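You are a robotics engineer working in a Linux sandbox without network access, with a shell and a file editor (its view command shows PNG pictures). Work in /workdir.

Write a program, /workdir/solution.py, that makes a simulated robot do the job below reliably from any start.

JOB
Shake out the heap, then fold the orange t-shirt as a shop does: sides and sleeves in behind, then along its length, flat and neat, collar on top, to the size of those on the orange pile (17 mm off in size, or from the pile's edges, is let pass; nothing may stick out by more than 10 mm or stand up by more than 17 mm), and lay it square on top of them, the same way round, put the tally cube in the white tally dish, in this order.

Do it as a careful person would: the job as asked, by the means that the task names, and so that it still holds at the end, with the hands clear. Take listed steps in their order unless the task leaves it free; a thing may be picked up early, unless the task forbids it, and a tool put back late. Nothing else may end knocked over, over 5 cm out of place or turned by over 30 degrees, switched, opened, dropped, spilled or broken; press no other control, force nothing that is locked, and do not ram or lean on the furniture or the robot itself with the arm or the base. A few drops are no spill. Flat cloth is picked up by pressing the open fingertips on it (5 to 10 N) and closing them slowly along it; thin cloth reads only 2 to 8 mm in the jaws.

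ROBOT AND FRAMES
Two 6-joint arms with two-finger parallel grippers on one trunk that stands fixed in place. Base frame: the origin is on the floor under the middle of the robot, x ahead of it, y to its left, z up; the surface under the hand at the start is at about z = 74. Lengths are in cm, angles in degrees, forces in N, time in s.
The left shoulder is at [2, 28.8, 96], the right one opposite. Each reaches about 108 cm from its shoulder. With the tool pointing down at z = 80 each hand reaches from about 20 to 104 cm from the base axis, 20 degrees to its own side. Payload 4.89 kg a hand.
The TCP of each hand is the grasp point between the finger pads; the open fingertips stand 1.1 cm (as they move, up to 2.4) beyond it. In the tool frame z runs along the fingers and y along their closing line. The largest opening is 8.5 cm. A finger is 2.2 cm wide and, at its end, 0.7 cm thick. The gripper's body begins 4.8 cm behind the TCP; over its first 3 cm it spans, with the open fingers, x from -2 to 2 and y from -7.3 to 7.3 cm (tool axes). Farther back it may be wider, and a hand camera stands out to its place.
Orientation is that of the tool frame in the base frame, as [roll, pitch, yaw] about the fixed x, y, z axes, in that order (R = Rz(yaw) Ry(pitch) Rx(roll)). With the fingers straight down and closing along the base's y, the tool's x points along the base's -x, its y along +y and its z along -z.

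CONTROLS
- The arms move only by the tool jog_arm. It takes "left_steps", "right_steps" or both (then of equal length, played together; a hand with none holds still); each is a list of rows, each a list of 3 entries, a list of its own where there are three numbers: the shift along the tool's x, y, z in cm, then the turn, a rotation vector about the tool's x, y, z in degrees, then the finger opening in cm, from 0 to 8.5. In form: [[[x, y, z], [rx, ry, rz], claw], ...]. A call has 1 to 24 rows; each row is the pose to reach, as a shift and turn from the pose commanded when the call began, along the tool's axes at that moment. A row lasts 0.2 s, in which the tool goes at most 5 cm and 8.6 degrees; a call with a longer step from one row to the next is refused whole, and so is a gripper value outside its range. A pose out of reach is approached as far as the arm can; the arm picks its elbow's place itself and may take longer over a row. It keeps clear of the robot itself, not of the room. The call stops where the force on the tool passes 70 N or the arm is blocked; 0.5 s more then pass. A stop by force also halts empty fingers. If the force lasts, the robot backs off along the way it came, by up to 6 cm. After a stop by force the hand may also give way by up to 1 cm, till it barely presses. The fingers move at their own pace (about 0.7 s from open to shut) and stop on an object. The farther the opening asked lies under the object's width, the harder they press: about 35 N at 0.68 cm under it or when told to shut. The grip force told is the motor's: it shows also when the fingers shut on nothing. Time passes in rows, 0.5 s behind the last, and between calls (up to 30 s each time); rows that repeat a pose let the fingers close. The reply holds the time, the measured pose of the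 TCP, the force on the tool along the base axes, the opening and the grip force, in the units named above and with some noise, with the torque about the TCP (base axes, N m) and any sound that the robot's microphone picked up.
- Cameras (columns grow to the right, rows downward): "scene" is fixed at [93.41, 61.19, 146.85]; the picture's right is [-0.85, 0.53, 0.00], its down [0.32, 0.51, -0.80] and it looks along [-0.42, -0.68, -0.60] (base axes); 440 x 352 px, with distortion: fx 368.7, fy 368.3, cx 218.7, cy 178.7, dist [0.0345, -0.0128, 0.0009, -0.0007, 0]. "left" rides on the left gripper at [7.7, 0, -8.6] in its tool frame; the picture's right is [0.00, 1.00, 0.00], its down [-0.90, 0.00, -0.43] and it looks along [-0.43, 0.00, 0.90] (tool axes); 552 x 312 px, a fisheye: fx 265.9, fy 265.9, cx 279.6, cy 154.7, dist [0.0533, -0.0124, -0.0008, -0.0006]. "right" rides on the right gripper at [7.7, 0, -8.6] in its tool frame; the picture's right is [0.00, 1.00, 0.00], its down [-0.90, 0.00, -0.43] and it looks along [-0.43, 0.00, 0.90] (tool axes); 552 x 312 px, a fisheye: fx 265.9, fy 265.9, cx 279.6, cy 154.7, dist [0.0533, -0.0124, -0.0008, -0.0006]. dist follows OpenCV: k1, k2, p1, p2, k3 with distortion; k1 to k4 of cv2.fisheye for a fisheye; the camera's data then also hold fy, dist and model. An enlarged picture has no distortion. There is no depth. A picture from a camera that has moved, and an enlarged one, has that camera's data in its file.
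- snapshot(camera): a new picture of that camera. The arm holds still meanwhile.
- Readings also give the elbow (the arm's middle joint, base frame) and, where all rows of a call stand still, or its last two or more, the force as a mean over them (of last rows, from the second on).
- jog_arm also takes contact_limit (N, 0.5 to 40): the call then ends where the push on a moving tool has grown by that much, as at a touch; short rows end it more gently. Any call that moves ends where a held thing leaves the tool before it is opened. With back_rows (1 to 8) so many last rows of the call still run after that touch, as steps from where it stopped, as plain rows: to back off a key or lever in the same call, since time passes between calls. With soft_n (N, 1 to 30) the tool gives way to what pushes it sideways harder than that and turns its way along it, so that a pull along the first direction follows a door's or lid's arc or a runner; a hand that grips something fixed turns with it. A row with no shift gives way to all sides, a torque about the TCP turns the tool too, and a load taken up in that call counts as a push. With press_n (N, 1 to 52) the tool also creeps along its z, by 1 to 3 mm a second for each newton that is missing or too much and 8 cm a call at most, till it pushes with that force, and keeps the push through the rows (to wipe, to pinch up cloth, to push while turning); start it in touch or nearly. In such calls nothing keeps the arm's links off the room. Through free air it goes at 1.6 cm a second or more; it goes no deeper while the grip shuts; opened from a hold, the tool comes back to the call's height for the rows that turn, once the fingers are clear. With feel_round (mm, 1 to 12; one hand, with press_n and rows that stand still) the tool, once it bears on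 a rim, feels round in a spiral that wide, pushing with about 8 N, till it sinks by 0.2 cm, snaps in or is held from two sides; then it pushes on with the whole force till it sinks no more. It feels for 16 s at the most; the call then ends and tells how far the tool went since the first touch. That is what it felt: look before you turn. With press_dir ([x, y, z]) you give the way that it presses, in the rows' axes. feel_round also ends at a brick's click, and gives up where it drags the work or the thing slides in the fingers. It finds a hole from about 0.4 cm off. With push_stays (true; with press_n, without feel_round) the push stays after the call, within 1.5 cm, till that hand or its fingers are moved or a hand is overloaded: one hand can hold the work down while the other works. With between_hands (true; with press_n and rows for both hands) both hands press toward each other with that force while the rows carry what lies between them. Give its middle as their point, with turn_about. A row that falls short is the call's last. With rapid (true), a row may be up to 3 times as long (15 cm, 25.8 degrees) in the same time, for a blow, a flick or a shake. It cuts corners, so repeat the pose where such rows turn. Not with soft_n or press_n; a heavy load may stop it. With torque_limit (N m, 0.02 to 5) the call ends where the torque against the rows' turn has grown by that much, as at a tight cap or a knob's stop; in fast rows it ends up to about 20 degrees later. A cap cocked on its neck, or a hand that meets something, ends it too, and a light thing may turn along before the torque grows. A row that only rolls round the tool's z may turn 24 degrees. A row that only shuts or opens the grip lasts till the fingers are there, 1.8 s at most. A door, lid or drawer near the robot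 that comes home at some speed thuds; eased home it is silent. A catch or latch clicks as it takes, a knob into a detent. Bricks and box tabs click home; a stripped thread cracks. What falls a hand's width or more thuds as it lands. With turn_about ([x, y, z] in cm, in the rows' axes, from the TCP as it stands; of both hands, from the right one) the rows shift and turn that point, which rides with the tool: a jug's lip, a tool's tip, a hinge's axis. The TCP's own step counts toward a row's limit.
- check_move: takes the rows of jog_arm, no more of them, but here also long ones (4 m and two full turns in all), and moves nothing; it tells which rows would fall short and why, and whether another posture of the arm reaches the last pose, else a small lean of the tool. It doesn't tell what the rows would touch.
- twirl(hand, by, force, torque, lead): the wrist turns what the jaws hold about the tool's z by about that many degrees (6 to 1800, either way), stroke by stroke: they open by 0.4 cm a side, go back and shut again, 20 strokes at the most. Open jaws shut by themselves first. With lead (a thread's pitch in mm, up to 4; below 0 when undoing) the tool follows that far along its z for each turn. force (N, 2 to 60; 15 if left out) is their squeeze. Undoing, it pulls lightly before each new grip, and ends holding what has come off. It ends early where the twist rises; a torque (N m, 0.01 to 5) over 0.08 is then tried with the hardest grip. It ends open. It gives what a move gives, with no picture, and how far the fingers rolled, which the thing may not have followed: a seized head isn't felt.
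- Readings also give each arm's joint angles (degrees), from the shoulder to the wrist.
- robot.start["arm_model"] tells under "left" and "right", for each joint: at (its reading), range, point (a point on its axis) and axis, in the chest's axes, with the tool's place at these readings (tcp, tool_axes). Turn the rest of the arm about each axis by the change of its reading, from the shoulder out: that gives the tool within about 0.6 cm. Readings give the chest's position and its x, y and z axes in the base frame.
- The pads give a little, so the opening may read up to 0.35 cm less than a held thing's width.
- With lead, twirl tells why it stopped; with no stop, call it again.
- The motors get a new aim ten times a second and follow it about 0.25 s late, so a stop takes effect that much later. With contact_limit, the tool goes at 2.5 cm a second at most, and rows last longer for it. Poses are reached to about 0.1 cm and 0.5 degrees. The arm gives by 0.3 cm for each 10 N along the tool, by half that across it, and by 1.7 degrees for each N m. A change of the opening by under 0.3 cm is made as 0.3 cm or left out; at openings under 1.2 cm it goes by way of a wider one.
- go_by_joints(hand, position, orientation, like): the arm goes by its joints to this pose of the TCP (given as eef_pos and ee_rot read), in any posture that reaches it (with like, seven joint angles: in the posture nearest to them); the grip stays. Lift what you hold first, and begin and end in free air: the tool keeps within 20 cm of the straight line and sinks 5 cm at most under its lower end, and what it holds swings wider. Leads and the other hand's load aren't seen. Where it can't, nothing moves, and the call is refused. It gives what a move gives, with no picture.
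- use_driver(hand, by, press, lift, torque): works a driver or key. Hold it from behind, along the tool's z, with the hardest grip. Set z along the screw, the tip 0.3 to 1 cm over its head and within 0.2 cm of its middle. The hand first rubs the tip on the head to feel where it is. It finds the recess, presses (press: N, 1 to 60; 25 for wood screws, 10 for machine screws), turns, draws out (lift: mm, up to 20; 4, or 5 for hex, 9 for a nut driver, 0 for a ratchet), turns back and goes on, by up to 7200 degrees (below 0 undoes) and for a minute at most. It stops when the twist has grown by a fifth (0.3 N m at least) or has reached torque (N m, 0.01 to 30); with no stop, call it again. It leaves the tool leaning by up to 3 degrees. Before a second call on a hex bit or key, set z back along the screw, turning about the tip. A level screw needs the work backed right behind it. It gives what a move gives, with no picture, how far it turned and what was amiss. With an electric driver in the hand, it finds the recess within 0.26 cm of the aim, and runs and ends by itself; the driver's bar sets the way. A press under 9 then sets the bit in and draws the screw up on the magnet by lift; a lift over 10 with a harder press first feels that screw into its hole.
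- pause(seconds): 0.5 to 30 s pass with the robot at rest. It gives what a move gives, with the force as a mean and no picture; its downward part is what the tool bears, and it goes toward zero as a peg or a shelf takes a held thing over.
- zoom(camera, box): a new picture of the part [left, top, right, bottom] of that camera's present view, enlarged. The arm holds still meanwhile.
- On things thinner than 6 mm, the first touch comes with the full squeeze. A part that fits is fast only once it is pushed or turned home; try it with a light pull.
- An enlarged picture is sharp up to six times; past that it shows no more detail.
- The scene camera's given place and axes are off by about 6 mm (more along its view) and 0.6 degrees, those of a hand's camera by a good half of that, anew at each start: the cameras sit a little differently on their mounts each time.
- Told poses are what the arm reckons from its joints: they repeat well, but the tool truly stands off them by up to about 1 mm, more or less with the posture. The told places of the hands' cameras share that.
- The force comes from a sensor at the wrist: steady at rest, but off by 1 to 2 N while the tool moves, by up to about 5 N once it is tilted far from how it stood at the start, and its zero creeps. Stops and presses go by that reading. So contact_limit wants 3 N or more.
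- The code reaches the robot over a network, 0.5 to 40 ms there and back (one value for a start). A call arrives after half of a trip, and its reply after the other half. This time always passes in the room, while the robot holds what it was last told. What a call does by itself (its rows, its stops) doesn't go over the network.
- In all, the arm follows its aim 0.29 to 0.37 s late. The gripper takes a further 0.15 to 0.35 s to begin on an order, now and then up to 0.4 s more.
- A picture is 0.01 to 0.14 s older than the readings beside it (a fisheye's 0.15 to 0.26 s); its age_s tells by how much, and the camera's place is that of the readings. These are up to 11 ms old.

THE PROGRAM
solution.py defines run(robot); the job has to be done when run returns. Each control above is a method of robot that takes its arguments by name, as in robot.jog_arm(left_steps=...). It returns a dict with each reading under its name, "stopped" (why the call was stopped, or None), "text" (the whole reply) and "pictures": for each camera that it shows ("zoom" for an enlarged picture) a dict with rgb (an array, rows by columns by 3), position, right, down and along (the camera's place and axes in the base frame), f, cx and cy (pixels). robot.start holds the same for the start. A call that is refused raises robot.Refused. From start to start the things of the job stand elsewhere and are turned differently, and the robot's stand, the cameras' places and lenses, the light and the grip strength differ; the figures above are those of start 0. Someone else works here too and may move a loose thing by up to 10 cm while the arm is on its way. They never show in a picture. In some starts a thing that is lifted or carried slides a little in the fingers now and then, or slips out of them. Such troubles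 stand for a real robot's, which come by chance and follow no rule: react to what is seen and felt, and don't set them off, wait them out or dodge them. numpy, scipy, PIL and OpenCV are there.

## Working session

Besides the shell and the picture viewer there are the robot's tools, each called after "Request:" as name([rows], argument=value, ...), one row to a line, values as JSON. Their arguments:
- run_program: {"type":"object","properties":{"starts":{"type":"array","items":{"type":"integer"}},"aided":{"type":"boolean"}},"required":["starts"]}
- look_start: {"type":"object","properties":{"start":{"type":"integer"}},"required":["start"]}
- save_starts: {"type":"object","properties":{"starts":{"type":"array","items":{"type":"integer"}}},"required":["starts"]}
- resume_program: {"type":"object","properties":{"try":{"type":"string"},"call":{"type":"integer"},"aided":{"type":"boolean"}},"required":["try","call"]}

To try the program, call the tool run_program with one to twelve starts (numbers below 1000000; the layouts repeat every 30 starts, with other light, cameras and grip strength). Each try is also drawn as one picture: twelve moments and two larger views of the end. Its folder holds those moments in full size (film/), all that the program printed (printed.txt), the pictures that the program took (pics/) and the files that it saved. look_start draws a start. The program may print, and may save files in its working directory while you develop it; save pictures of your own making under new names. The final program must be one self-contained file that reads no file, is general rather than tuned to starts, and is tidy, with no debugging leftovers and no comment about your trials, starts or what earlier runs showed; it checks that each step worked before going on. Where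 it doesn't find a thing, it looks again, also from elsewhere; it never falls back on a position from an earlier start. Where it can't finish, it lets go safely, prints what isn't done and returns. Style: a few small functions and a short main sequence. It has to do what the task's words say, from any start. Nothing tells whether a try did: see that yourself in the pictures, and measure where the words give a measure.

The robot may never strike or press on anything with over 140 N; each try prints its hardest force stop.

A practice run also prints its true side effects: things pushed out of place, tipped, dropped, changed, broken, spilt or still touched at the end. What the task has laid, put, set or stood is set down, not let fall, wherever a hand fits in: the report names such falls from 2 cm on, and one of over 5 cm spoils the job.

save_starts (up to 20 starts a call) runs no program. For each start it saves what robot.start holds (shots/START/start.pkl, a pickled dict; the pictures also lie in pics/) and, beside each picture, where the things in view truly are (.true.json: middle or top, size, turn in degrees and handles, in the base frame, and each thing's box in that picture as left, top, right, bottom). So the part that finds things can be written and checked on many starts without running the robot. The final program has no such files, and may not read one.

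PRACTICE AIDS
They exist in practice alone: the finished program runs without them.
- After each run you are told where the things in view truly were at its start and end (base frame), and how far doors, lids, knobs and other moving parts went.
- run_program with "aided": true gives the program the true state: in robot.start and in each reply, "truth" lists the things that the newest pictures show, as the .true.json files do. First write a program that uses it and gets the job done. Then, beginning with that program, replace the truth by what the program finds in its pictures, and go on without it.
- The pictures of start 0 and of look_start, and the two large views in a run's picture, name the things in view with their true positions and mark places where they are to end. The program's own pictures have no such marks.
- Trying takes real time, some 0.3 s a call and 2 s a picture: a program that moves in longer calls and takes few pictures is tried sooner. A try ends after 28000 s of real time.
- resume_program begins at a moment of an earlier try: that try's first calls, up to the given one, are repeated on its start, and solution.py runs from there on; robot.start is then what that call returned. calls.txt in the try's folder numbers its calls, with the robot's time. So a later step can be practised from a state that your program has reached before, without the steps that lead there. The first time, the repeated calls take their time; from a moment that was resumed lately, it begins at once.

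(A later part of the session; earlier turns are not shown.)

View /workdir/m.png

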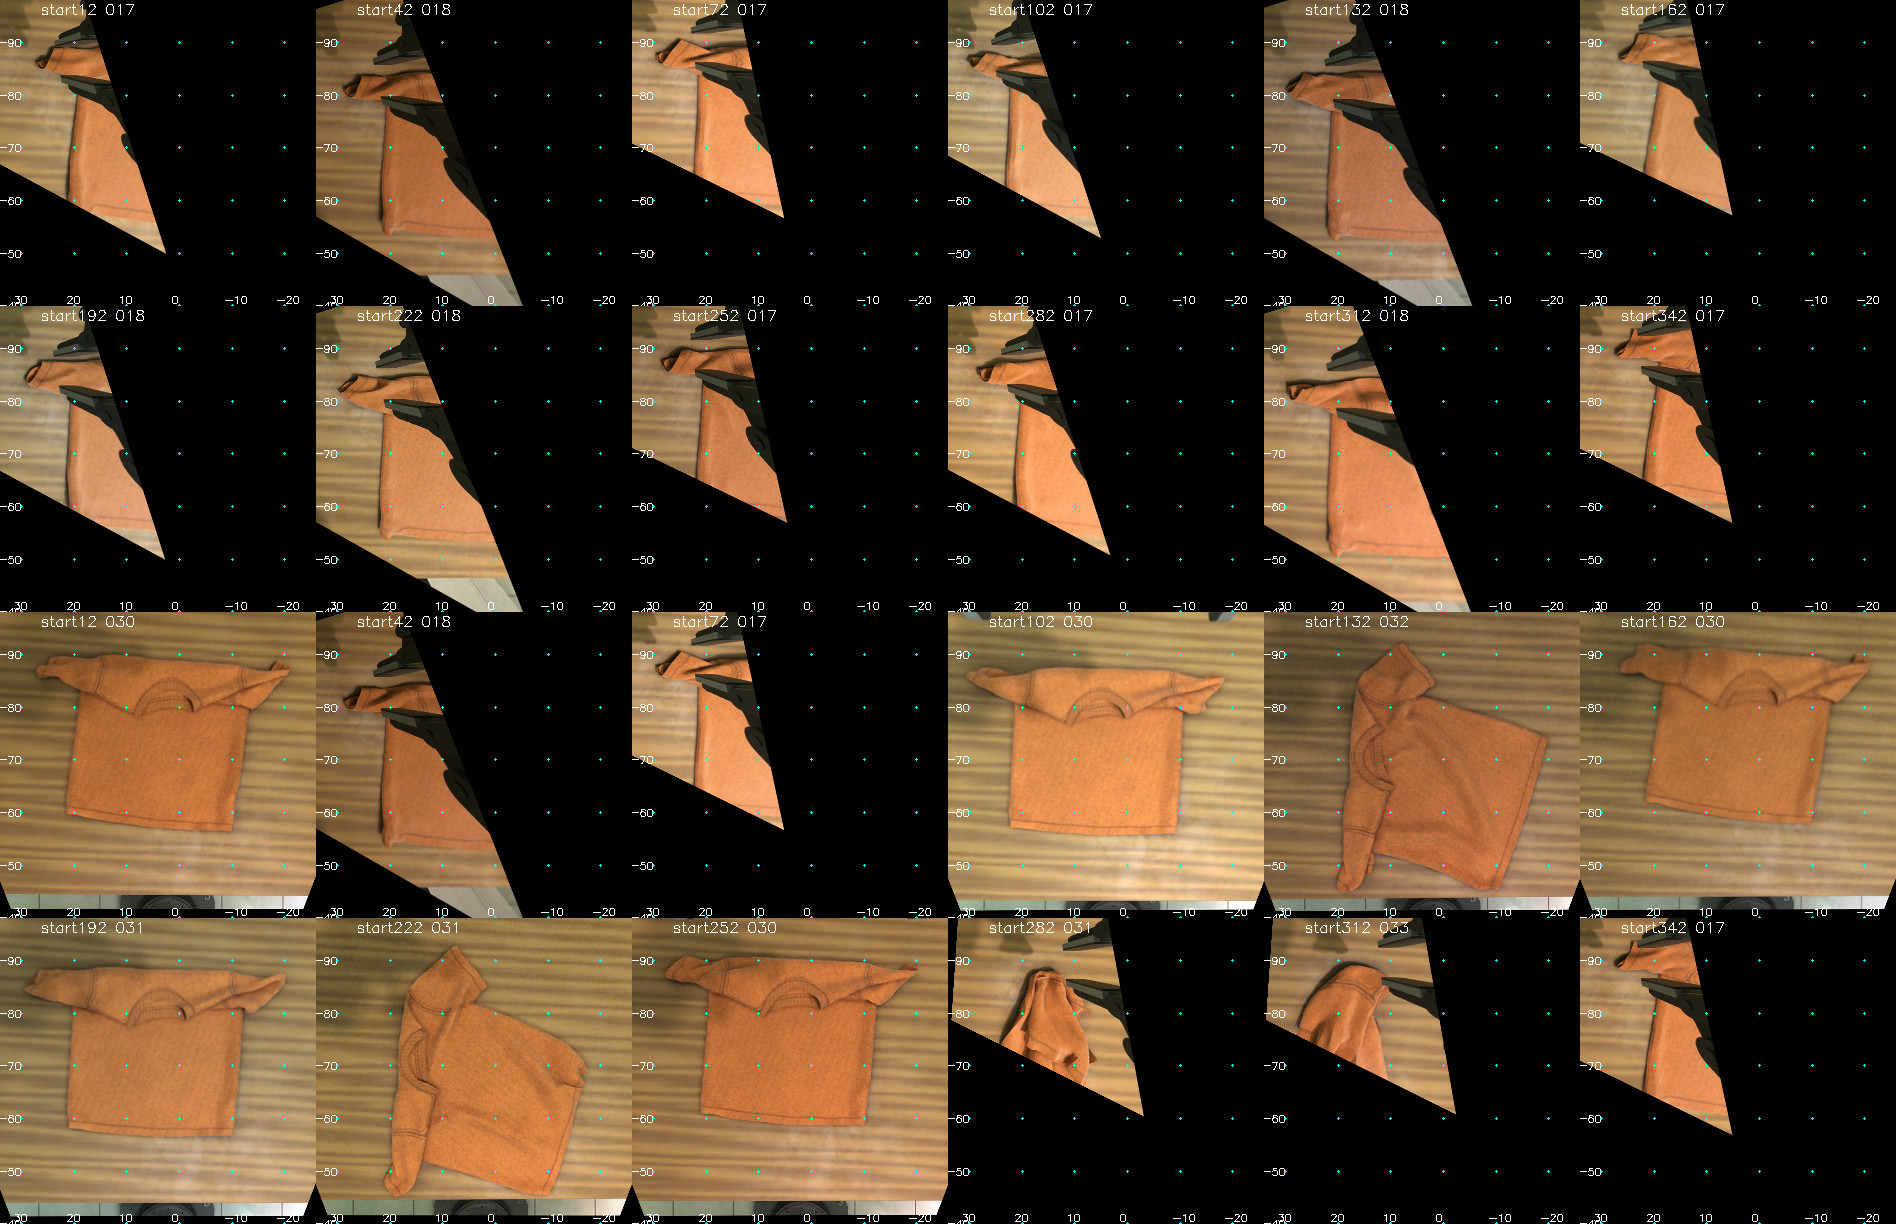

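```bash
cd /workdir; ls; ls dev runs | head -150; cat dev/core.py
```

```text
dev
m.png
pics
runs
scenes.png
shots
solution.py
start0
dev:
acts.py
base.py
core.py
devhooks.py
e1.py
e2.py
e3.py
e4.py
mk.sh
mock.py
mont.py
top.py
var.py
vis.py

runs:
003_start0
004_start0
004_start11
004_start22
004_start3
005_start0
005_start11
005_start14
005_start22
005_start3
005_start4
007_start102
007_start12
007_start132
007_start162
007_start192
007_start222
007_start252
007_start282
007_start312
007_start342
007_start42
007_start72
008_start102
008_start12
008_start132
008_start162
008_start192
008_start222
008_start252
008_start282
008_start312
008_start342
008_start42
008_start72
import numpy as np
import cv2
from scipy import ndimage, optimize
from scipy.spatial.transform import Rotation

TABLE = 74.0
HANDS = ('left', 'right')
SIDE = {'left': 1.0, 'right': -1.0}
TIP = 2.3
CELL = 0.15


def unit(v):
    v = np.asarray(v, float)
    return v / max(np.linalg.norm(v), 1e-9)


def heading(deg):
    return np.array([np.cos(np.radians(deg)), np.sin(np.radians(deg))])


def angle(v):
    return np.degrees(np.arctan2(v[1], v[0]))


def left_of(v):
    return np.array([-v[1], v[0]])


def wrap(deg, about=0.0, period=360.0):
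    return (deg - about + period / 2) % period - period / 2 + about


def pose(xy, height, yaw=0.0, lean=(0.0, 0.0), grip=0.0):
    return np.array([xy[0], xy[1], height, yaw, lean[0], lean[1], grip], float)


def frame(p):
    axes = (Rotation.from_rotvec([p[5], -p[4], 0], degrees=True)
            * Rotation.from_euler('z', p[3], degrees=True)).as_matrix() @ np.diag([-1.0, 1.0, -1.0])
    return np.array([p[0], p[1], TABLE + p[2]]) - TIP * axes[:, 2], axes


def read_pose(hand, reading):
    axes = Rotation.from_euler('xyz', reading[hand + '_ee_rot'], degrees=True).as_matrix()
    tip = np.array(reading[hand + '_eef_pos']) + TIP * axes[:, 2]
    lean = unit(axes[:2, 2]) * np.degrees(np.arccos(min(1.0, -axes[2, 2])))
    level = Rotation.from_rotvec([-lean[1], lean[0], 0], degrees=True).as_matrix() @ axes
    yaw = wrap(angle(-level[:2, 0]), -SIDE[hand] * reading[hand + '_joint angles'][0])
    return pose(tip, tip[2] - TABLE, yaw, lean, reading[hand + '_width'])


def spare_reach(hand, p):
    tcp, axes = frame(p)
    wrist = tcp - 24.2 * axes[:, 2] - [6.0, 42.0 * SIDE[hand], 96.0]
    rho = max(np.hypot(wrist[0], wrist[1]), 13.4)
    across = np.append(left_of(heading(angle(wrist) + SIDE[hand] * np.degrees(np.arcsin(13.3 / rho)))), 0.0)
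    span = np.linalg.norm(wrist + 13.3 * SIDE[hand] * across - 10.0 * unit(np.cross(axes[:, 2], across)))
    return min(81.7 - span, span - 16.0)


class Arms:
    def __init__(self, robot):
        self.robot = robot
        self.reading = robot.start
        self.at = {h: read_pose(h, robot.start) for h in HANDS}
        for h in HANDS:
            if robot.start[h + '_gripper_force'] > 4 and robot.start[h + '_width'] < 2:
                self.at[h][6] = 0.0

    def rows(self, ways, speed):
        rows = {h: [] for h in ways}
        now = {h: self.at[h] for h in ways}
        for k in range(max(map(len, ways.values()))):
            goal = {h: w[min(k, len(w) - 1)] for h, w in ways.items()}
            count = 1
            for h in ways:
                d = goal[h] - now[h]
                lean = np.linalg.norm(d[4:6])
                count = max(count, (np.linalg.norm(d[:3]) + TIP * np.radians(lean)) / speed,
                            np.hypot(d[3], lean) / 7.5, (abs(d[3]) + lean) / 8.5)
            count = int(np.ceil(count))
            for h in ways:
                for i in range(1, count + 1):
                    row = now[h] + (goal[h] - now[h]) * i / count
                    row[6] = goal[h][6]
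                    rows[h].append(row)
            now = goal
        return rows

    def move(self, ways, speed=4.8, **options):
        rows = self.rows({h: np.atleast_2d(w) for h, w in ways.items()}, speed)
        for first in range(0, max(map(len, rows.values())), 24):
            steps = {}
            for h in rows:
                origin, axes = frame(self.at[h])
                steps[h + '_steps'] = []
                for row in rows[h][first:first + 24]:
                    tcp, turned = frame(row)
                    turn = Rotation.from_matrix(axes.T @ turned).as_rotvec(degrees=True)
                    steps[h + '_steps'].append([(axes.T @ (tcp - origin)).tolist(), turn.tolist(), float(row[6])])
                    self.at[h] = row
            self.reading = self.robot.jog_arm(**steps, **options)
            for h in rows:
                told = read_pose(h, self.reading)
                if self.reading['stopped'] or 'press_n' in options or np.linalg.norm(told[:3] - self.at[h][:3]) > 1.0:
                    self.at[h] = np.append(told[:6], self.at[h][6])
            if self.reading['stopped']:
                return False
        return True

    def shifted(self, hand, xy=(0.0, 0.0), up=0.0, grip=None):
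        p = self.at[hand] + [xy[0], xy[1], up, 0, 0, 0, 0]
        p[6] = p[6] if grip is None else grip
        return p

    def force(self, hand):
        return np.array(self.reading[hand + '_contact_force'])

    def width(self, hand):
        return self.reading[hand + '_width']


def project(picture, points):
    d = points - picture['position']
    depth = np.maximum(d @ picture['along'], 1e-3)
    return (picture['f'] * (d @ picture['right']) / depth + picture['cx'],
            picture['f'] * (d @ picture['down']) / depth + picture['cy'])


class TopView:
    def __init__(self, picture, centre, half, height=0.4, cell=CELL):
        self.origin, self.cell = np.asarray(centre, float)[:2] - half, cell
        n = int(2 * half / cell)
        self.xy = self.origin + cell * np.moveaxis(np.indices((n, n)), 0, -1)
        u, v = project(picture, np.dstack([self.xy, np.full((n, n), TABLE + height)]))
        self.rgb = cv2.remap(picture['rgb'], u.astype(np.float32), v.astype(np.float32), cv2.INTER_LINEAR)
        r, g, b = np.moveaxis(cv2.GaussianBlur(self.rgb.astype(np.float32), (0, 0), 1.0) + 4, -1, 0)
        red = np.log(r / g)
        warm = (np.log(g / b) > 0.2) & (red > 0.05)
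        counts, edges = np.histogram(red[warm], 50, (0.0, 1.0))
        counts = ndimage.gaussian_filter1d(counts.astype(float), 1.5)
        peaks = np.flatnonzero((counts == ndimage.maximum_filter1d(counts, 9)) & (counts > 0.3 * counts.max()))
        self.red = red - edges[peaks[0]] - 0.01
        self.orange = ndimage.binary_opening((self.red > 0.135) & (r > 25), iterations=2)

    def blobs(self, mask):
        labels, count = ndimage.label(mask)
        return [labels == k for k in range(1, count + 1)]

    def outline(self, mask):
        contours, _ = cv2.findContours(mask.astype(np.uint8), cv2.RETR_EXTERNAL, cv2.CHAIN_APPROX_NONE)
        return self.origin + self.cell * max(contours, key=len)[:, 0, ::-1]

    def sample(self, image, xy):
        return ndimage.map_coordinates(image, np.moveaxis((xy - self.origin) / self.cell, -1, 0), order=1, mode='nearest')

    def cloth(self, near):
        big = [ndimage.binary_fill_holes(m) for m in self.blobs(self.orange) if m.sum() * self.cell ** 2 > 80]
        return min(big, key=lambda m: np.linalg.norm(self.xy[m].mean(0) - near))


def fit_hem(view, mask, width=32.0, depth=18.0):
    inside = (ndimage.distance_transform_edt(mask) - ndimage.distance_transform_edt(~mask)) * view.cell
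    along, across = np.linspace(0, depth, 10), np.linspace(-width / 2, width / 2, 17)
    edge = np.vstack([np.c_[0 * across, across], np.c_[along, 0 * along + width / 2], np.c_[along, 0 * along - width / 2]])
    normal = np.vstack([[(1, 0)] * 17, [(0, -1)] * 10, [(0, 1)] * 10])

    def misfit(middle, deg):
        axes = np.array([heading(deg), left_of(heading(deg))])
        on = view.sample(inside, middle[..., None, :] + edge @ axes)
        within = view.sample(inside, middle[..., None, :] + (edge + 2 * normal) @ axes)
        beyond = view.sample(inside, middle[..., None, :] + (edge - 3 * normal) @ axes)
        return (np.minimum(np.abs(on), 3) + np.clip(-within, 0, 3) + 2 * np.clip(beyond + 0.5, 0, 3)).mean(-1)

    outline = view.outline(mask)[::6]
    table = np.array([misfit(outline, deg) for deg in range(0, 360, 5)])
    turn, spot = np.unravel_index(table.argmin(), table.shape)
    start = np.append(outline[spot], 5.0 * turn)
    best = optimize.minimize(lambda p: misfit(p[:2], p[2]), start, method='Nelder-Mead',
                             options=dict(initial_simplex=np.vstack([start, start + np.diag([1.0, 1.0, 3.0])]), xatol=0.05, fatol=0.005))
    return best.x[:2], heading(best.x[2]), best.fun


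def hem_corners(view, mask, middle, up):
    outline = view.outline(mask)
    outline = outline[(outline - middle) @ up < 10]
    return [outline[np.argmax(outline @ (s * left_of(up) - up))] for s in (1, -1)]
```

```bash
cd /workdir; cat dev/acts.py dev/devhooks.py dev/var.py dev/e4.py dev/mock.py dev/top.py dev/mont.py
```

```text
def within_reach(hand, p, spare=2.5):
    out = unit(p[:2] - [6.0, 42.0 * SIDE[hand]])
    for extra in range(0, 70, 3):
        q = p.copy()
        q[4:6] += extra * out
        if spare_reach(hand, q) > spare:
            break
    return q


def photo(arms, hand, centre, half):
    tcp, axes = frame(read_pose(hand, arms.reading))
    corners = [np.append(centre + half * np.array(c), TABLE) for c in ((1, 0), (0, 1), (-1, 0), (0, -1))]
    local = (np.array(corners) - tcp) @ axes - [7.7, 0.0, -8.6]
    x, y, z = local[:, 1], local @ [-0.9026, 0, -0.4305], local @ [-0.4305, 0, 0.9026]
    u, v = x / z, y / z
    mid, span = np.array([u.max() + u.min(), v.max() + v.min()]) / 2, max(np.ptp(u), np.ptp(v)) / 2
    return arms.robot.zoom(camera=hand, box=[100, 0, 460, 110])['pictures']['zoom']


def look(arms, centre, hand='left', other=None):
    ways = {hand: [arms.shifted(hand, up=max(0, 10 - arms.at[hand][2])), within_reach(hand, pose(centre + [6, 0], 36, 0, grip=8.5))]}
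    o = 'right' if hand == 'left' else 'left'
    ways[o] = [arms.shifted(o, up=max(0, 10 - arms.at[o][2])), pose((max(35, centre[0] - 10), centre[1] + 42 * SIDE[o]), 25, arms.at[o][3], grip=4)]
    arms.move(ways)
    return TopView(photo(arms, hand, centre, 32), centre, 34)


def pinch(arms, spots, press=6.0, height=0.0, mode='plain'):
    def at(p, h):
        return np.append(np.append(p[:2], h + 1.1 * np.sin(np.radians(np.linalg.norm(p[4:6])))), p[3:])
    arms.move({h: [at(p, max(8, min(14, arms.at[h][2]))), at(p, 2.5)] for h, p in spots.items()})
    idle = {h: arms.force(h)[2] for h in spots}
    arms.move({h: at(p, height) for h, p in spots.items()}, speed=1.5); say(arms, 'down')
    if mode == 'press':
        arms.move({h: [arms.shifted(h), arms.shifted(h, grip=0.0)] for h in spots}, press_n=press + 1)
    else:
        fix = {h: np.clip(0.04 * (arms.force(h)[2] - idle[h] - press), -0.25, 0.6) if press else 0.0 for h in spots}
        arms.move({h: [arms.shifted(h, up=fix[h]), arms.shifted(h, up=fix[h] + 0.05, grip=0.0)] for h in spots})
    say(arms, 'shut')


def pair(centre, height, span, deg=0.0, lean=0.0, grip=0.0):
    return {h: within_reach(h, pose(centre + SIDE[h] * span / 2 * left_of(heading(deg)), height, deg - 90 * SIDE[h], lean * heading(deg), grip)) for h in HANDS}


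def both(*pairs):
    return {h: [p[h] for p in pairs] for h in pairs[0]}


def let_go(arms, hands, away):
    arms.move({h: [arms.shifted(h, up=0.3, grip=3.0), arms.shifted(h, 2.5 * away, 2.0, 3.0), arms.shifted(h, 4 * away, 7.0, 3.0)] for h in hands})

import time, pickle
T0 = time.time()
def log(*a):
    with open('log.txt', 'a') as f:
        f.write(f'[{time.time()-T0:4.0f}] ' + ' '.join(str(np.round(x, 2).tolist()) if isinstance(x, (np.ndarray, float)) else str(x) for x in a) + '\n')
def say(arms, tag):
    L = arms.reading
    log(tag, 't', L['t'], *[f"{h[0]} {np.round(read_pose(h, L)[:6], 1).tolist()} F{L[h+'_contact_force']} w{L[h+'_width']} g{L[h+'_gripper_force']}" for h in HANDS], L['stopped'] or '',
        *[x for x in L['text'].split('\n') if 'reach' in x or 'clear' in x or 'sound' in x])
def truth(res, name='orange t-shirt'):
    return [x for x in res.get('truth', []) if x['name'] == name]
def tr(arms, tag, cam='scene'):
    t = truth(arms.robot.snapshot(camera=cam))
    log(tag, t and {k: t[0][k] for k in ('own_corners', 'neck', 'top_z', 'lies_open')})
    return t[0] if t else None

VAR={(80.9, -16.3, 232.8): 0, (93.3, 46.0, 177.3): 1, (93.8, -24.4, 193.7): 2, (86.8, 6.9, 194.8): 3, (79.8, 20.0, 193.0): 4, (24.8, -4.8, 191.4): 5, (66.4, -20.3, 198.5): 6, (71.5, -7.7, 198.6): 7, (33.4, -5.0, 194.4): 8, (83.9, 103.5, 172.6): 9, (95.0, 9.4, 228.9): 10, (74.8, -1.8, 198.0): 11}
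def variant(robot):
    p=robot.start['pictures']['scene']['position']
    return min((np.linalg.norm(p-np.array(k)),v) for k,v in VAR.items())[1]
def V(*a): return np.array(a, float)
def tauten(arms, centre, height, span, lean, most):
    for k in range(most):
        pull = (arms.force('right')[1] - arms.force('left')[1]) / 2
        if pull > 2.5: break
        span += 1.0
        arms.move(pair(centre, height, span, 0, lean))
    say(arms, f'taut {span}')
    return span - (0.5 if pull > 2.5 else 0)
def run(robot):
    arms = Arms(robot)
    v = variant(robot); log('variant', v)
    sh = truth(robot.start)[0]
    c = np.array(sh['centre'])[:2]; oc = np.array(sh['own_corners'])[:, :2]
    a = angle(oc[0] - c) - 6
    Z = np.array([heading(a), left_of(heading(a))]).T
    mode = 'press' if v % 2 else 'plain'
    pinch(arms, dict(left=pose(oc[2] + Z @ V(1.0, -0.2), 0, a - 37, grip=3.5), right=pose(oc[3] + Z @ V(0.5, -1.2), 0, a, grip=3.5)), mode=mode)
    y = 4; s1 = v % 3; s2 = v // 3
    x0 = (44, 36, 48)[s1]
    P = lambda x, h, d, lean=0: pair(V(x, y), h, d, 0, lean)
    arms.move(both({h: arms.shifted(h, up=8) for h in HANDS}, P(56, 30, 28), P(x0, 37, 42))); say(arms, 'up')
    d = tauten(arms, V(x0, y), 37, 42, 0, 4)
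    arms.move(both(P(x0, 28 if s1 == 1 else 33, d - 1), P(x0, 40, d - 1), P(x0, 28 if s1 == 1 else 33, d - 1), P(x0, 40, d - 1), P(x0, 35, d), P(x0, 35, d)), speed=14, rapid=True)
    tr(arms, 'shaken')
    if s1 == 0: arms.move(both(P(x0 + 2, 32, d), P(x0 + 18, 25, d), P(x0 + 40, 3, d, -20), P(x0 + 42, 1.2, d, -20)), speed=4)
    if s1 == 1: arms.move(both(P(x0, 24, d), P(x0 + 24, 22, d), P(x0 + 44, 3, d, -20), P(x0 + 46, 1.2, d, -20)), speed=4)
    if s1 == 2: arms.move(both(P(x0 + 32, 3, d, -20), P(x0 + 40, 1.2, d, -20)), speed=4)
    say(arms, 'laid')
    let_go(arms, HANDS, V(1, 0))
    view = look(arms, V(68, y)); tr(arms, 'one', 'left')
    m = view.cloth(V(68, y)); mid, up, fit = fit_hem(view, m); cl, cr = hem_corners(view, m, mid, up)
    log('hem', mid, angle(up), fit, cl, cr)
    deg = angle(cl - cr) - 90; u = heading(deg); n = left_of(u)
    if s2 == 3:
        o = view.outline(m); top = np.percentile((o - mid) @ up, 85)
        base = mid + up * (top - 7.0)
        spots = {h: pose(base + SIDE[h] * 12.5 * n, 0, deg - 90 * SIDE[h], grip=3.5) for h in HANDS}
        pinch(arms, spots, press=0, height=(0.35, 0.55, 0.75)[s1])
        d = 25
        arms.move(both(P(74, 14, d), P(40, 44, d), P(37, 33, d), P(37, 33, d))); tr(arms, 'hang')
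        arms.move(both(P(57, 31, d), P(85, 3, d, -20), P(88, 1.2, d, -20)), speed=4); say(arms, 'laid')
        let_go(arms, HANDS, V(1, 0))
    else:
        spots = dict(left=pose(cl + 1.2 * u - 1.6 * n, 0, deg - 90, grip=3.5), right=pose(cr + 1.2 * u + 1.6 * n, 0, deg + 90, grip=3.5))
        pinch(arms, spots, mode=mode)
        d = np.linalg.norm(spots['left'][:2] - spots['right'][:2]) + 0.2
        if s2 == 0:
            arms.move(both(P(62, 12, d), P(96, 45, d, 45), P(96, 45, d, 45))); say(arms, 'up'); tr(arms, 'hang')
            arms.move(both(P(94, 42, d, 45), P(80, 35, d, 35), P(49, 3, d, 25), P(47, 1.2, d, 25)), speed=4)
        if s2 == 1:
            arms.move(both(P(62, 12, d), P(96, 45, d, 45), P(96, 45, d, 45))); say(arms, 'up'); tr(arms, 'hang')
            arms.move(both(P(56, 3, d, 25), P(47, 1.2, d, 25)), speed=4)
        if s2 == 2:
            arms.move(both(P(55, 12, d), P(52, 46, d, 20), P(52, 46, d, 20))); say(arms, 'up'); tr(arms, 'hang')
            arms.move(both(P(64, 44, d, 25), P(78, 46, d, 30), P(88, 48, d, 35), P(88, 46, d, 35), P(78, 36, d, 35), P(68, 25, d, 30), P(59, 14, d, 25), P(53, 6, d, 25), P(49, 2.5, d, 25), P(47, 1.2, d, 25)), speed=14.9, rapid=True)
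        say(arms, 'laid')
        let_go(arms, HANDS, V(-1, 0))
    view = look(arms, V(68, y)); tr(arms, 'two', 'left'); say(arms, 'end')
import sys, pickle, runpy, numpy as np, json
from scipy.spatial.transform import Rotation as Rot
from vis import pic_of
class Refused(Exception): pass
class Mock:
    Refused = Refused
    def __init__(s, start, pics):
        s.start = pickle.load(open(f'/workdir/shots/{start}/start.pkl', 'rb'))
        s.start['truth'] = json.load(open(f'/workdir/shots/{start}/pics/000_scene.true.json'))['things']
        s.state = dict(s.start); s.pics = list(pics); s.t = 0
    def jog_arm(s, **k):
        n = 0
        for h in ('left', 'right'):
            rows = k.get(h + '_steps')
            if not rows: continue
            assert len(rows) <= 24; n = len(rows)
            p = np.array(s.state[h + '_eef_pos']); R = Rot.from_euler('xyz', s.state[h + '_ee_rot'], degrees=True)
            a, A = np.zeros(3), Rot.identity(); f = 3 if k.get('rapid') else 1
            for sh, rv, w in rows:
                B = Rot.from_rotvec(rv, degrees=True)
                assert np.linalg.norm(np.array(sh) - a) <= 5 * f, (sh, a)
                d = (A.inv() * B).as_rotvec(degrees=True)
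                assert np.linalg.norm(d) <= 8.6 * f, d
                assert 0 <= w <= 8.55
                a, A = np.array(sh), B
            s.state[h + '_eef_pos'] = (p + R.apply(a)).tolist(); s.state[h + '_ee_rot'] = (R * A).as_euler('xyz', degrees=True).tolist(); s.state[h + '_width'] = max(w, 0.3)
        s.t += 0.2 * n + 0.5; s.state['t'] = round(s.t, 1); s.state['text'] = ''
        return dict(s.state)
    def snapshot(s, camera): return dict(s.start)
    def zoom(s, camera, box):
        return dict(pictures=dict(zoom=pic_of(s.pics.pop(0) if len(s.pics) > 1 else s.pics[0])))
import sys, glob
from vis import *
from mont import mont
def top(png, B, res, step=5):
    o=ortho(pic_of(png),*B,res=res,z=74.4)
    o=grid(o,*B,res,step)[:,:,::-1].copy()
    cv2.putText(o,png.split('/')[-3][4:]+' '+png.split('/')[-1][:3],(40,14),0,0.5,(255,255,255),1)
    return o
def zooms(run, s): return sorted(glob.glob(f'/workdir/runs/{run}_start{s}/pics/*zoom.png'))
import sys, cv2, numpy as np
def mont(files, out, cols=3, size=None):
    ims=[cv2.imread(f) if isinstance(f,str) else f for f in files]
    if size: ims=[cv2.resize(i,None,fx=size/max(i.shape[:2]),fy=size/max(i.shape[:2]),interpolation=cv2.INTER_AREA if size<max(i.shape[:2]) else cv2.INTER_CUBIC) for i in ims]
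    for i,f in zip(ims,files):
        if isinstance(f,str): cv2.putText(i,f.split('/')[-1][:-4],(3,14),0,0.5,(255,255,255),1)
    H=max(i.shape[0] for i in ims); W=max(i.shape[1] for i in ims)
    ims=[np.pad(i,((0,H-i.shape[0]),(0,W-i.shape[1]),(0,0))) for i in ims]
    cols=min(cols,len(ims))
    while len(ims)%cols: ims.append(np.zeros_like(ims[0]))
    cv2.imwrite(out,np.vstack([np.hstack(ims[r:r+cols]) for r in range(0,len(ims),cols)]))
if __name__=='__main__':
    mont(sys.argv[3:], '/workdir/m.png', int(sys.argv[1]), int(sys.argv[2]) or None)
```

```bash
cd /workdir; for s in 12 72 282; do echo == $s; cut -c1-420 runs/008_start$s/log.txt; cat runs/008_start$s/calls.txt | cut -c1-200; cat runs/008_start$s/printed.txt | tail -5; done
```

```text
== 12
[   0] variant 0
[  33] down t 3.9 l [59.6, 16.9, 0.3, -53.7, -0.2, -0.1] F[-1.1, 0.8, 6.6] w3.52 g0.3 r [64.8, -3.3, 0.4, -16.8, 0.2, 0.4] F[-0.5, 0.5, 8.9] w3.58 g1.0 
[  78] shut t 5.6 l [59.7, 16.8, 0.4, -53.7, -0.1, -0.3] F[-2.4, -1.1, 8.1] w0.26 g40.7 r [64.8, -3.3, 0.5, -16.8, 0.2, 0.4] F[0.6, 1.8, 6.8] w0.26 g40.5 
[ 184] up t 10.4 l [44.0, 25.1, 36.9, -89.9, -0.1, 0.1] F[0.8, -0.9, -0.8] w0.26 g40.1 r [44.0, -17.0, 37.0, 90.1, 0.2, 0.1] F[0.5, 0.5, 0.0] w0.26 g40.8 
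[ 234] taut 46.0 t 14.0 l [44.0, 27.0, 36.9, -89.9, -0.1, -0.0] F[0.1, -1.2, -0.4] w0.26 g41.5 r [44.0, -19.0, 37.0, 90.0, 0.2, 0.1] F[-0.2, 1.8, -0.1] w0.26 g41.1 
[ 262] shaken {'own_corners': [[44.2, -8.4, 79.0], [45.3, 20.8, 81.1], [44.0, 28.1, 109.2], [45.3, -18.6, 108.0]], 'neck': [43.7, 4.0, 101.6], 'top_z': 111.0, 'lies_open': 0.14}
[ 315] laid t 19.7 l [86.0, 27.0, 1.2, -90.1, -17.2, -0.5] F[0.2, -1.6, 0.3] w0.26 g40.5 r [86.0, -19.0, 1.2, 90.1, -14.3, 1.6] F[-1.0, 1.9, 0.4] w0.26 g40.7 
[ 340] one {'own_corners': [[56.4, -9.3, 74.9], [59.7, 21.3, 74.2], [85.1, 25.9, 75.1], [86.0, -17.8, 74.1]], 'neck': [79.5, 3.1, 74.7], 'top_z': 76.9, 'lies_open': 0.71}
[ 340] hem [73.98, 20.02] -96.48 2.69 [79.9, 19.05] [59.95, 21.15]
[ 345] down t 26.9 l [80.1, 19.7, 5.8, -168.1, -3.3, 0.1] F[0.5, -0.3, -0.3] w3.52 g0.0 r [66.5, 12.5, 5.7, 11.8, -2.7, 0.6] F[-0.4, 0.5, 0.3] w3.55 g0.1 stopped in row 5 (left hand): the arm was blocked (arm near the other arm); the commanded pose is now the measured one
[ 348] shut t 28.6 l [80.2, 19.7, 5.6, -168.1, -3.3, 0.1] F[0.5, -0.1, -0.5] w0.0 g29.5 r [66.5, 12.5, 5.5, 11.8, -2.7, 0.6] F[0.0, 0.2, 0.4] w0.0 g33.1 
[ 357] up t 33.8 l [96.1, 12.5, 45.0, -89.9, 45.0, 0.1] F[0.1, 1.1, 0.1] w0.0 g29.3 r [96.0, -4.6, 44.9, 90.2, 47.8, 1.3] F[1.4, -0.3, 0.4] w0.0 g33.2 
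[ 358] hang {'own_corners': [[56.4, -9.3, 74.9], [59.7, 21.3, 74.2], [85.1, 25.9, 75.1], [86.0, -17.8, 74.1]], 'neck': [79.5, 3.1, 74.7], 'top_z': 76.9, 'lies_open': 0.71}
[ 366] laid t 38.3 l [47.0, 12.5, 1.2, -90.0, 25.2, 0.1] F[0.0, 0.3, 0.0] w0.0 g29.7 r [47.0, -4.6, 1.2, 90.1, 25.2, 0.1] F[0.4, -0.2, 0.1] w0.0 g32.8 
[ 376] two {'own_corners': [[56.4, -9.3, 74.9], [59.7, 21.3, 74.2], [85.1, 25.9, 75.1], [86.0, -17.8, 74.1]], 'neck': [79.5, 3.1, 74.7], 'top_z': 76.9, 'lies_open': 0.71}
[ 376] end t 43.4 l [74.0, 4.0, 36.1, -0.1, 0.2, 0.1] F[0.2, 0.2, 0.0] w8.48 g0.1 r [58.0, -38.0, 25.0, 89.8, -0.1, 0.0] F[-0.4, 0.4, 0.3] w4.0 g0.0 
1 2.9 s jog_arm
2 3.9 s jog_arm
3 5.6 s jog_arm
4 10.4 s jog_arm
5 11.3 s jog_arm
6 12.2 s jog_arm
7 13.0 s jog_arm
8 14.0 s jog_arm
9 15.9 s jog_arm
10 15.9 s snapshot
11 19.7 s jog_arm
12 21.0 s jog_arm
13 22.2 s jog_arm
14 22.2 s zoom
15 22.4 s snapshot
16 25.5 s jog_arm
17 26.9 s jog_arm
18 28.6 s jog_arm
19 33.8 s jog_arm
20 33.9 s snapshot
21 38.3 s jog_arm
22 39.8 s jog_arm
23 43.4 s jog_arm
24 43.5 s zoom
25 43.6 s snapshot
== 72
[   0] variant 2
[  31] down t 4.1 l [59.6, 17.0, 0.3, -53.9, -0.1, -0.2] F[-0.2, 0.0, 5.2] w3.52 g0.6 r [64.8, -3.3, 0.4, -17.0, 0.1, 0.5] F[-1.0, 0.8, 8.1] w3.56 g1.2 
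[  72] shut t 6.2 l [59.7, 17.0, 0.3, -53.9, 0.0, -0.2] F[-0.7, -2.7, 6.9] w0.24 g40.5 r [64.8, -3.3, 0.4, -17.0, 0.1, 0.3] F[0.6, 1.3, 5.5] w0.24 g40.4 
[ 163] up t 10.8 l [48.0, 25.0, 37.0, -90.0, -0.2, 0.1] F[0.1, -0.8, -0.5] w0.24 g40.8 r [48.0, -17.0, 36.9, 89.8, 0.0, 0.3] F[0.2, 0.9, -1.3] w0.24 g40.7 
[ 206] taut 46.0 t 14.3 l [48.0, 27.0, 37.0, -90.0, -0.2, 0.1] F[0.1, -2.2, -0.2] w0.24 g41.3 r [48.0, -19.0, 37.0, 90.0, -0.0, 0.1] F[0.1, 2.2, -0.9] w0.24 g40.7 
[ 232] shaken {'own_corners': [[48.2, -8.5, 79.1], [49.2, 20.8, 81.2], [48.0, 28.2, 109.1], [49.2, -18.9, 107.9]], 'neck': [47.9, 3.7, 101.9], 'top_z': 110.7, 'lies_open': 0.15}
[ 276] laid t 19.9 l [87.9, 27.0, 1.2, -90.2, -11.4, -1.4] F[-0.7, -2.8, -0.1] w0.24 g40.5 r [87.9, -19.0, 1.2, 89.9, -8.5, 3.3] F[0.0, 2.1, -0.4] w0.24 g41.0 
[ 299] one {'own_corners': [[59.2, -9.2, 75.1], [60.8, 21.9, 74.2], [86.6, 27.9, 74.8], [87.5, -16.9, 74.1]], 'neck': [81.3, 4.8, 74.8], 'top_z': 77.4, 'lies_open': 0.7}
[ 299] hem [76.2, 10.73] 106.78 2.05 [59.95, 5.85] [89.05, 12.3]
1 3.1 s jog_arm
2 4.1 s jog_arm
3 6.2 s jog_arm
4 10.8 s jog_arm
5 11.8 s jog_arm
6 12.6 s jog_arm
7 13.5 s jog_arm
8 14.3 s jog_arm
9 16.2 s jog_arm
10 16.2 s snapshot
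11 19.9 s jog_arm
12 21.5 s jog_arm
13 22.4 s jog_arm
14 22.4 s zoom
15 22.4 s snapshot
16 25.1 s jog_arm
           ~~~~~~~~~~~~^^
Refused: row 1 steps farther than a row can; nothing moved
== 282
[   0] variant 9
[  31] down t 4.1 l [59.6, 16.9, 0.3, -53.9, 0.1, -0.2] F[-0.4, 0.4, 8.2] w3.55 g0.0 r [64.7, -3.3, 0.4, -16.9, 0.1, 0.5] F[-1.1, -0.1, 7.7] w3.55 g0.5 
[  68] shut t 6.0 l [59.6, 16.8, 0.4, -53.9, 0.1, -0.3] F[-2.0, -1.7, 6.9] w0.22 g33.6 r [64.8, -3.3, 0.4, -16.9, 0.1, 0.1] F[-0.2, 1.6, 6.5] w0.22 g34.6 
[ 160] up t 10.9 l [44.0, 24.9, 36.8, -90.1, 0.1, 0.2] F[0.5, -0.7, -0.4] w0.22 g33.4 r [44.0, -17.0, 36.7, 89.9, 0.1, 0.1] F[-0.1, 0.4, 0.0] w0.22 g33.5 
[ 205] taut 46.0 t 14.4 l [44.0, 26.8, 36.8, -90.0, 0.1, 0.2] F[0.6, -1.5, -0.4] w0.22 g33.7 r [44.0, -19.0, 36.7, 89.9, 0.1, 0.1] F[-0.2, 1.5, 0.3] w0.22 g34.0 
[ 230] shaken {'own_corners': [[44.2, -8.2, 78.7], [45.1, 20.7, 80.8], [44.0, 28.0, 108.9], [45.2, -19.1, 107.6]], 'neck': [43.7, 4.1, 101.4], 'top_z': 110.6, 'lies_open': 0.14}
[ 274] laid t 20.0 l [86.0, 27.1, 1.0, -90.0, -17.3, -0.1] F[-1.1, -0.6, 0.2] w0.22 g33.3 r [86.0, -19.0, 0.9, 90.1, -14.4, 1.5] F[-1.4, 0.7, 1.4] w0.22 g33.6 
[ 299] one {'own_corners': [[56.2, -8.6, 75.1], [58.6, 21.0, 74.6], [85.1, 27.1, 74.9], [85.1, -17.6, 74.1]], 'neck': [79.2, 4.3, 74.6], 'top_z': 77.1, 'lies_open': 0.71}
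[ 299] hem [74.18, 20.76] -93.54 3.01 [79.6, 19.95] [60.1, 21.0]
[ 318] down t 27.5 l [86.2, 14.1, 0.5, -183.0, -0.3, -0.2] F[0.3, 0.0, 0.8] w3.55 g0.1 r [61.3, 15.5, 0.6, -3.0, 0.0, 0.3] F[-0.5, -0.1, 1.0] w3.55 g0.0 
[ 342] shut t 29.8 l [86.2, 14.1, 0.5, -183.0, -0.3, -0.3] F[0.4, 0.0, 1.7] w0.3 g33.3 r [61.3, 15.5, 0.6, -3.0, 0.1, 0.3] F[-0.5, 0.1, 0.8] w0.0 g27.0 
[ 415] hang {'own_corners': [[31.9, 15.8, 65.9], [39.2, 26.2, 76.2], [31.0, 15.8, 96.7], [47.5, 17.8, 74.5]], 'neck': [35.9, 11.8, 94.3], 'top_z': 108.5, 'lies_open': 0.13}
[ 451] laid t 40.9 l [87.9, 16.5, 1.3, -89.8, -8.9, -3.8] F[-1.0, 0.5, -0.4] w0.3 g34.1 r [88.0, -8.4, 1.3, 89.8, -3.9, 7.1] F[-0.5, 0.1, 0.5] w0.0 g27.1 
[ 466] two {'own_corners': [[46.8, 16.0, 75.4], [58.0, 27.9, 74.8], [76.2, 14.1, 77.7], [59.7, 22.0, 74.1]], 'neck': [76.8, 8.8, 74.2], 'top_z': 79.1, 'lies_open': 0.38}
[ 466] end t 43.4 l [90.7, 16.5, 7.5, -89.8, -8.1, -4.0] F[-1.3, -0.3, -0.7] w2.96 g0.1 r [91.1, -8.5, 8.9, 89.9, -3.1, 7.5] F[0.0, 0.1, 0.0] w3.0 g0.0  left hand out of reach, approached as far as the arm can: row 2 (row 2: joint 3 at its end (1 is at the shoulder); short by 2.5 cm and 0.0 degrees) right hand out of reach, approached as far as the arm can: row 2 (row 2: joint 3 at its end (1 is at the shoulder); sho
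1 2.9 s jog_arm
2 4.1 s jog_arm
3 6.0 s jog_arm
4 10.9 s jog_arm
5 11.8 s jog_arm
6 12.7 s jog_arm
7 13.6 s jog_arm
8 14.4 s jog_arm
9 16.3 s jog_arm
10 16.3 s snapshot
11 20.0 s jog_arm
12 21.4 s jog_arm
13 22.4 s jog_arm
14 22.5 s zoom
15 22.5 s snapshot
16 26.4 s jog_arm
17 27.5 s jog_arm
18 29.8 s jog_arm
19 35.3 s jog_arm
20 36.6 s jog_arm
21 36.6 s snapshot
22 40.9 s jog_arm
23 42.3 s jog_arm
24 43.4 s jog_arm
25 43.4 s zoom
26 43.5 s snapshot
```

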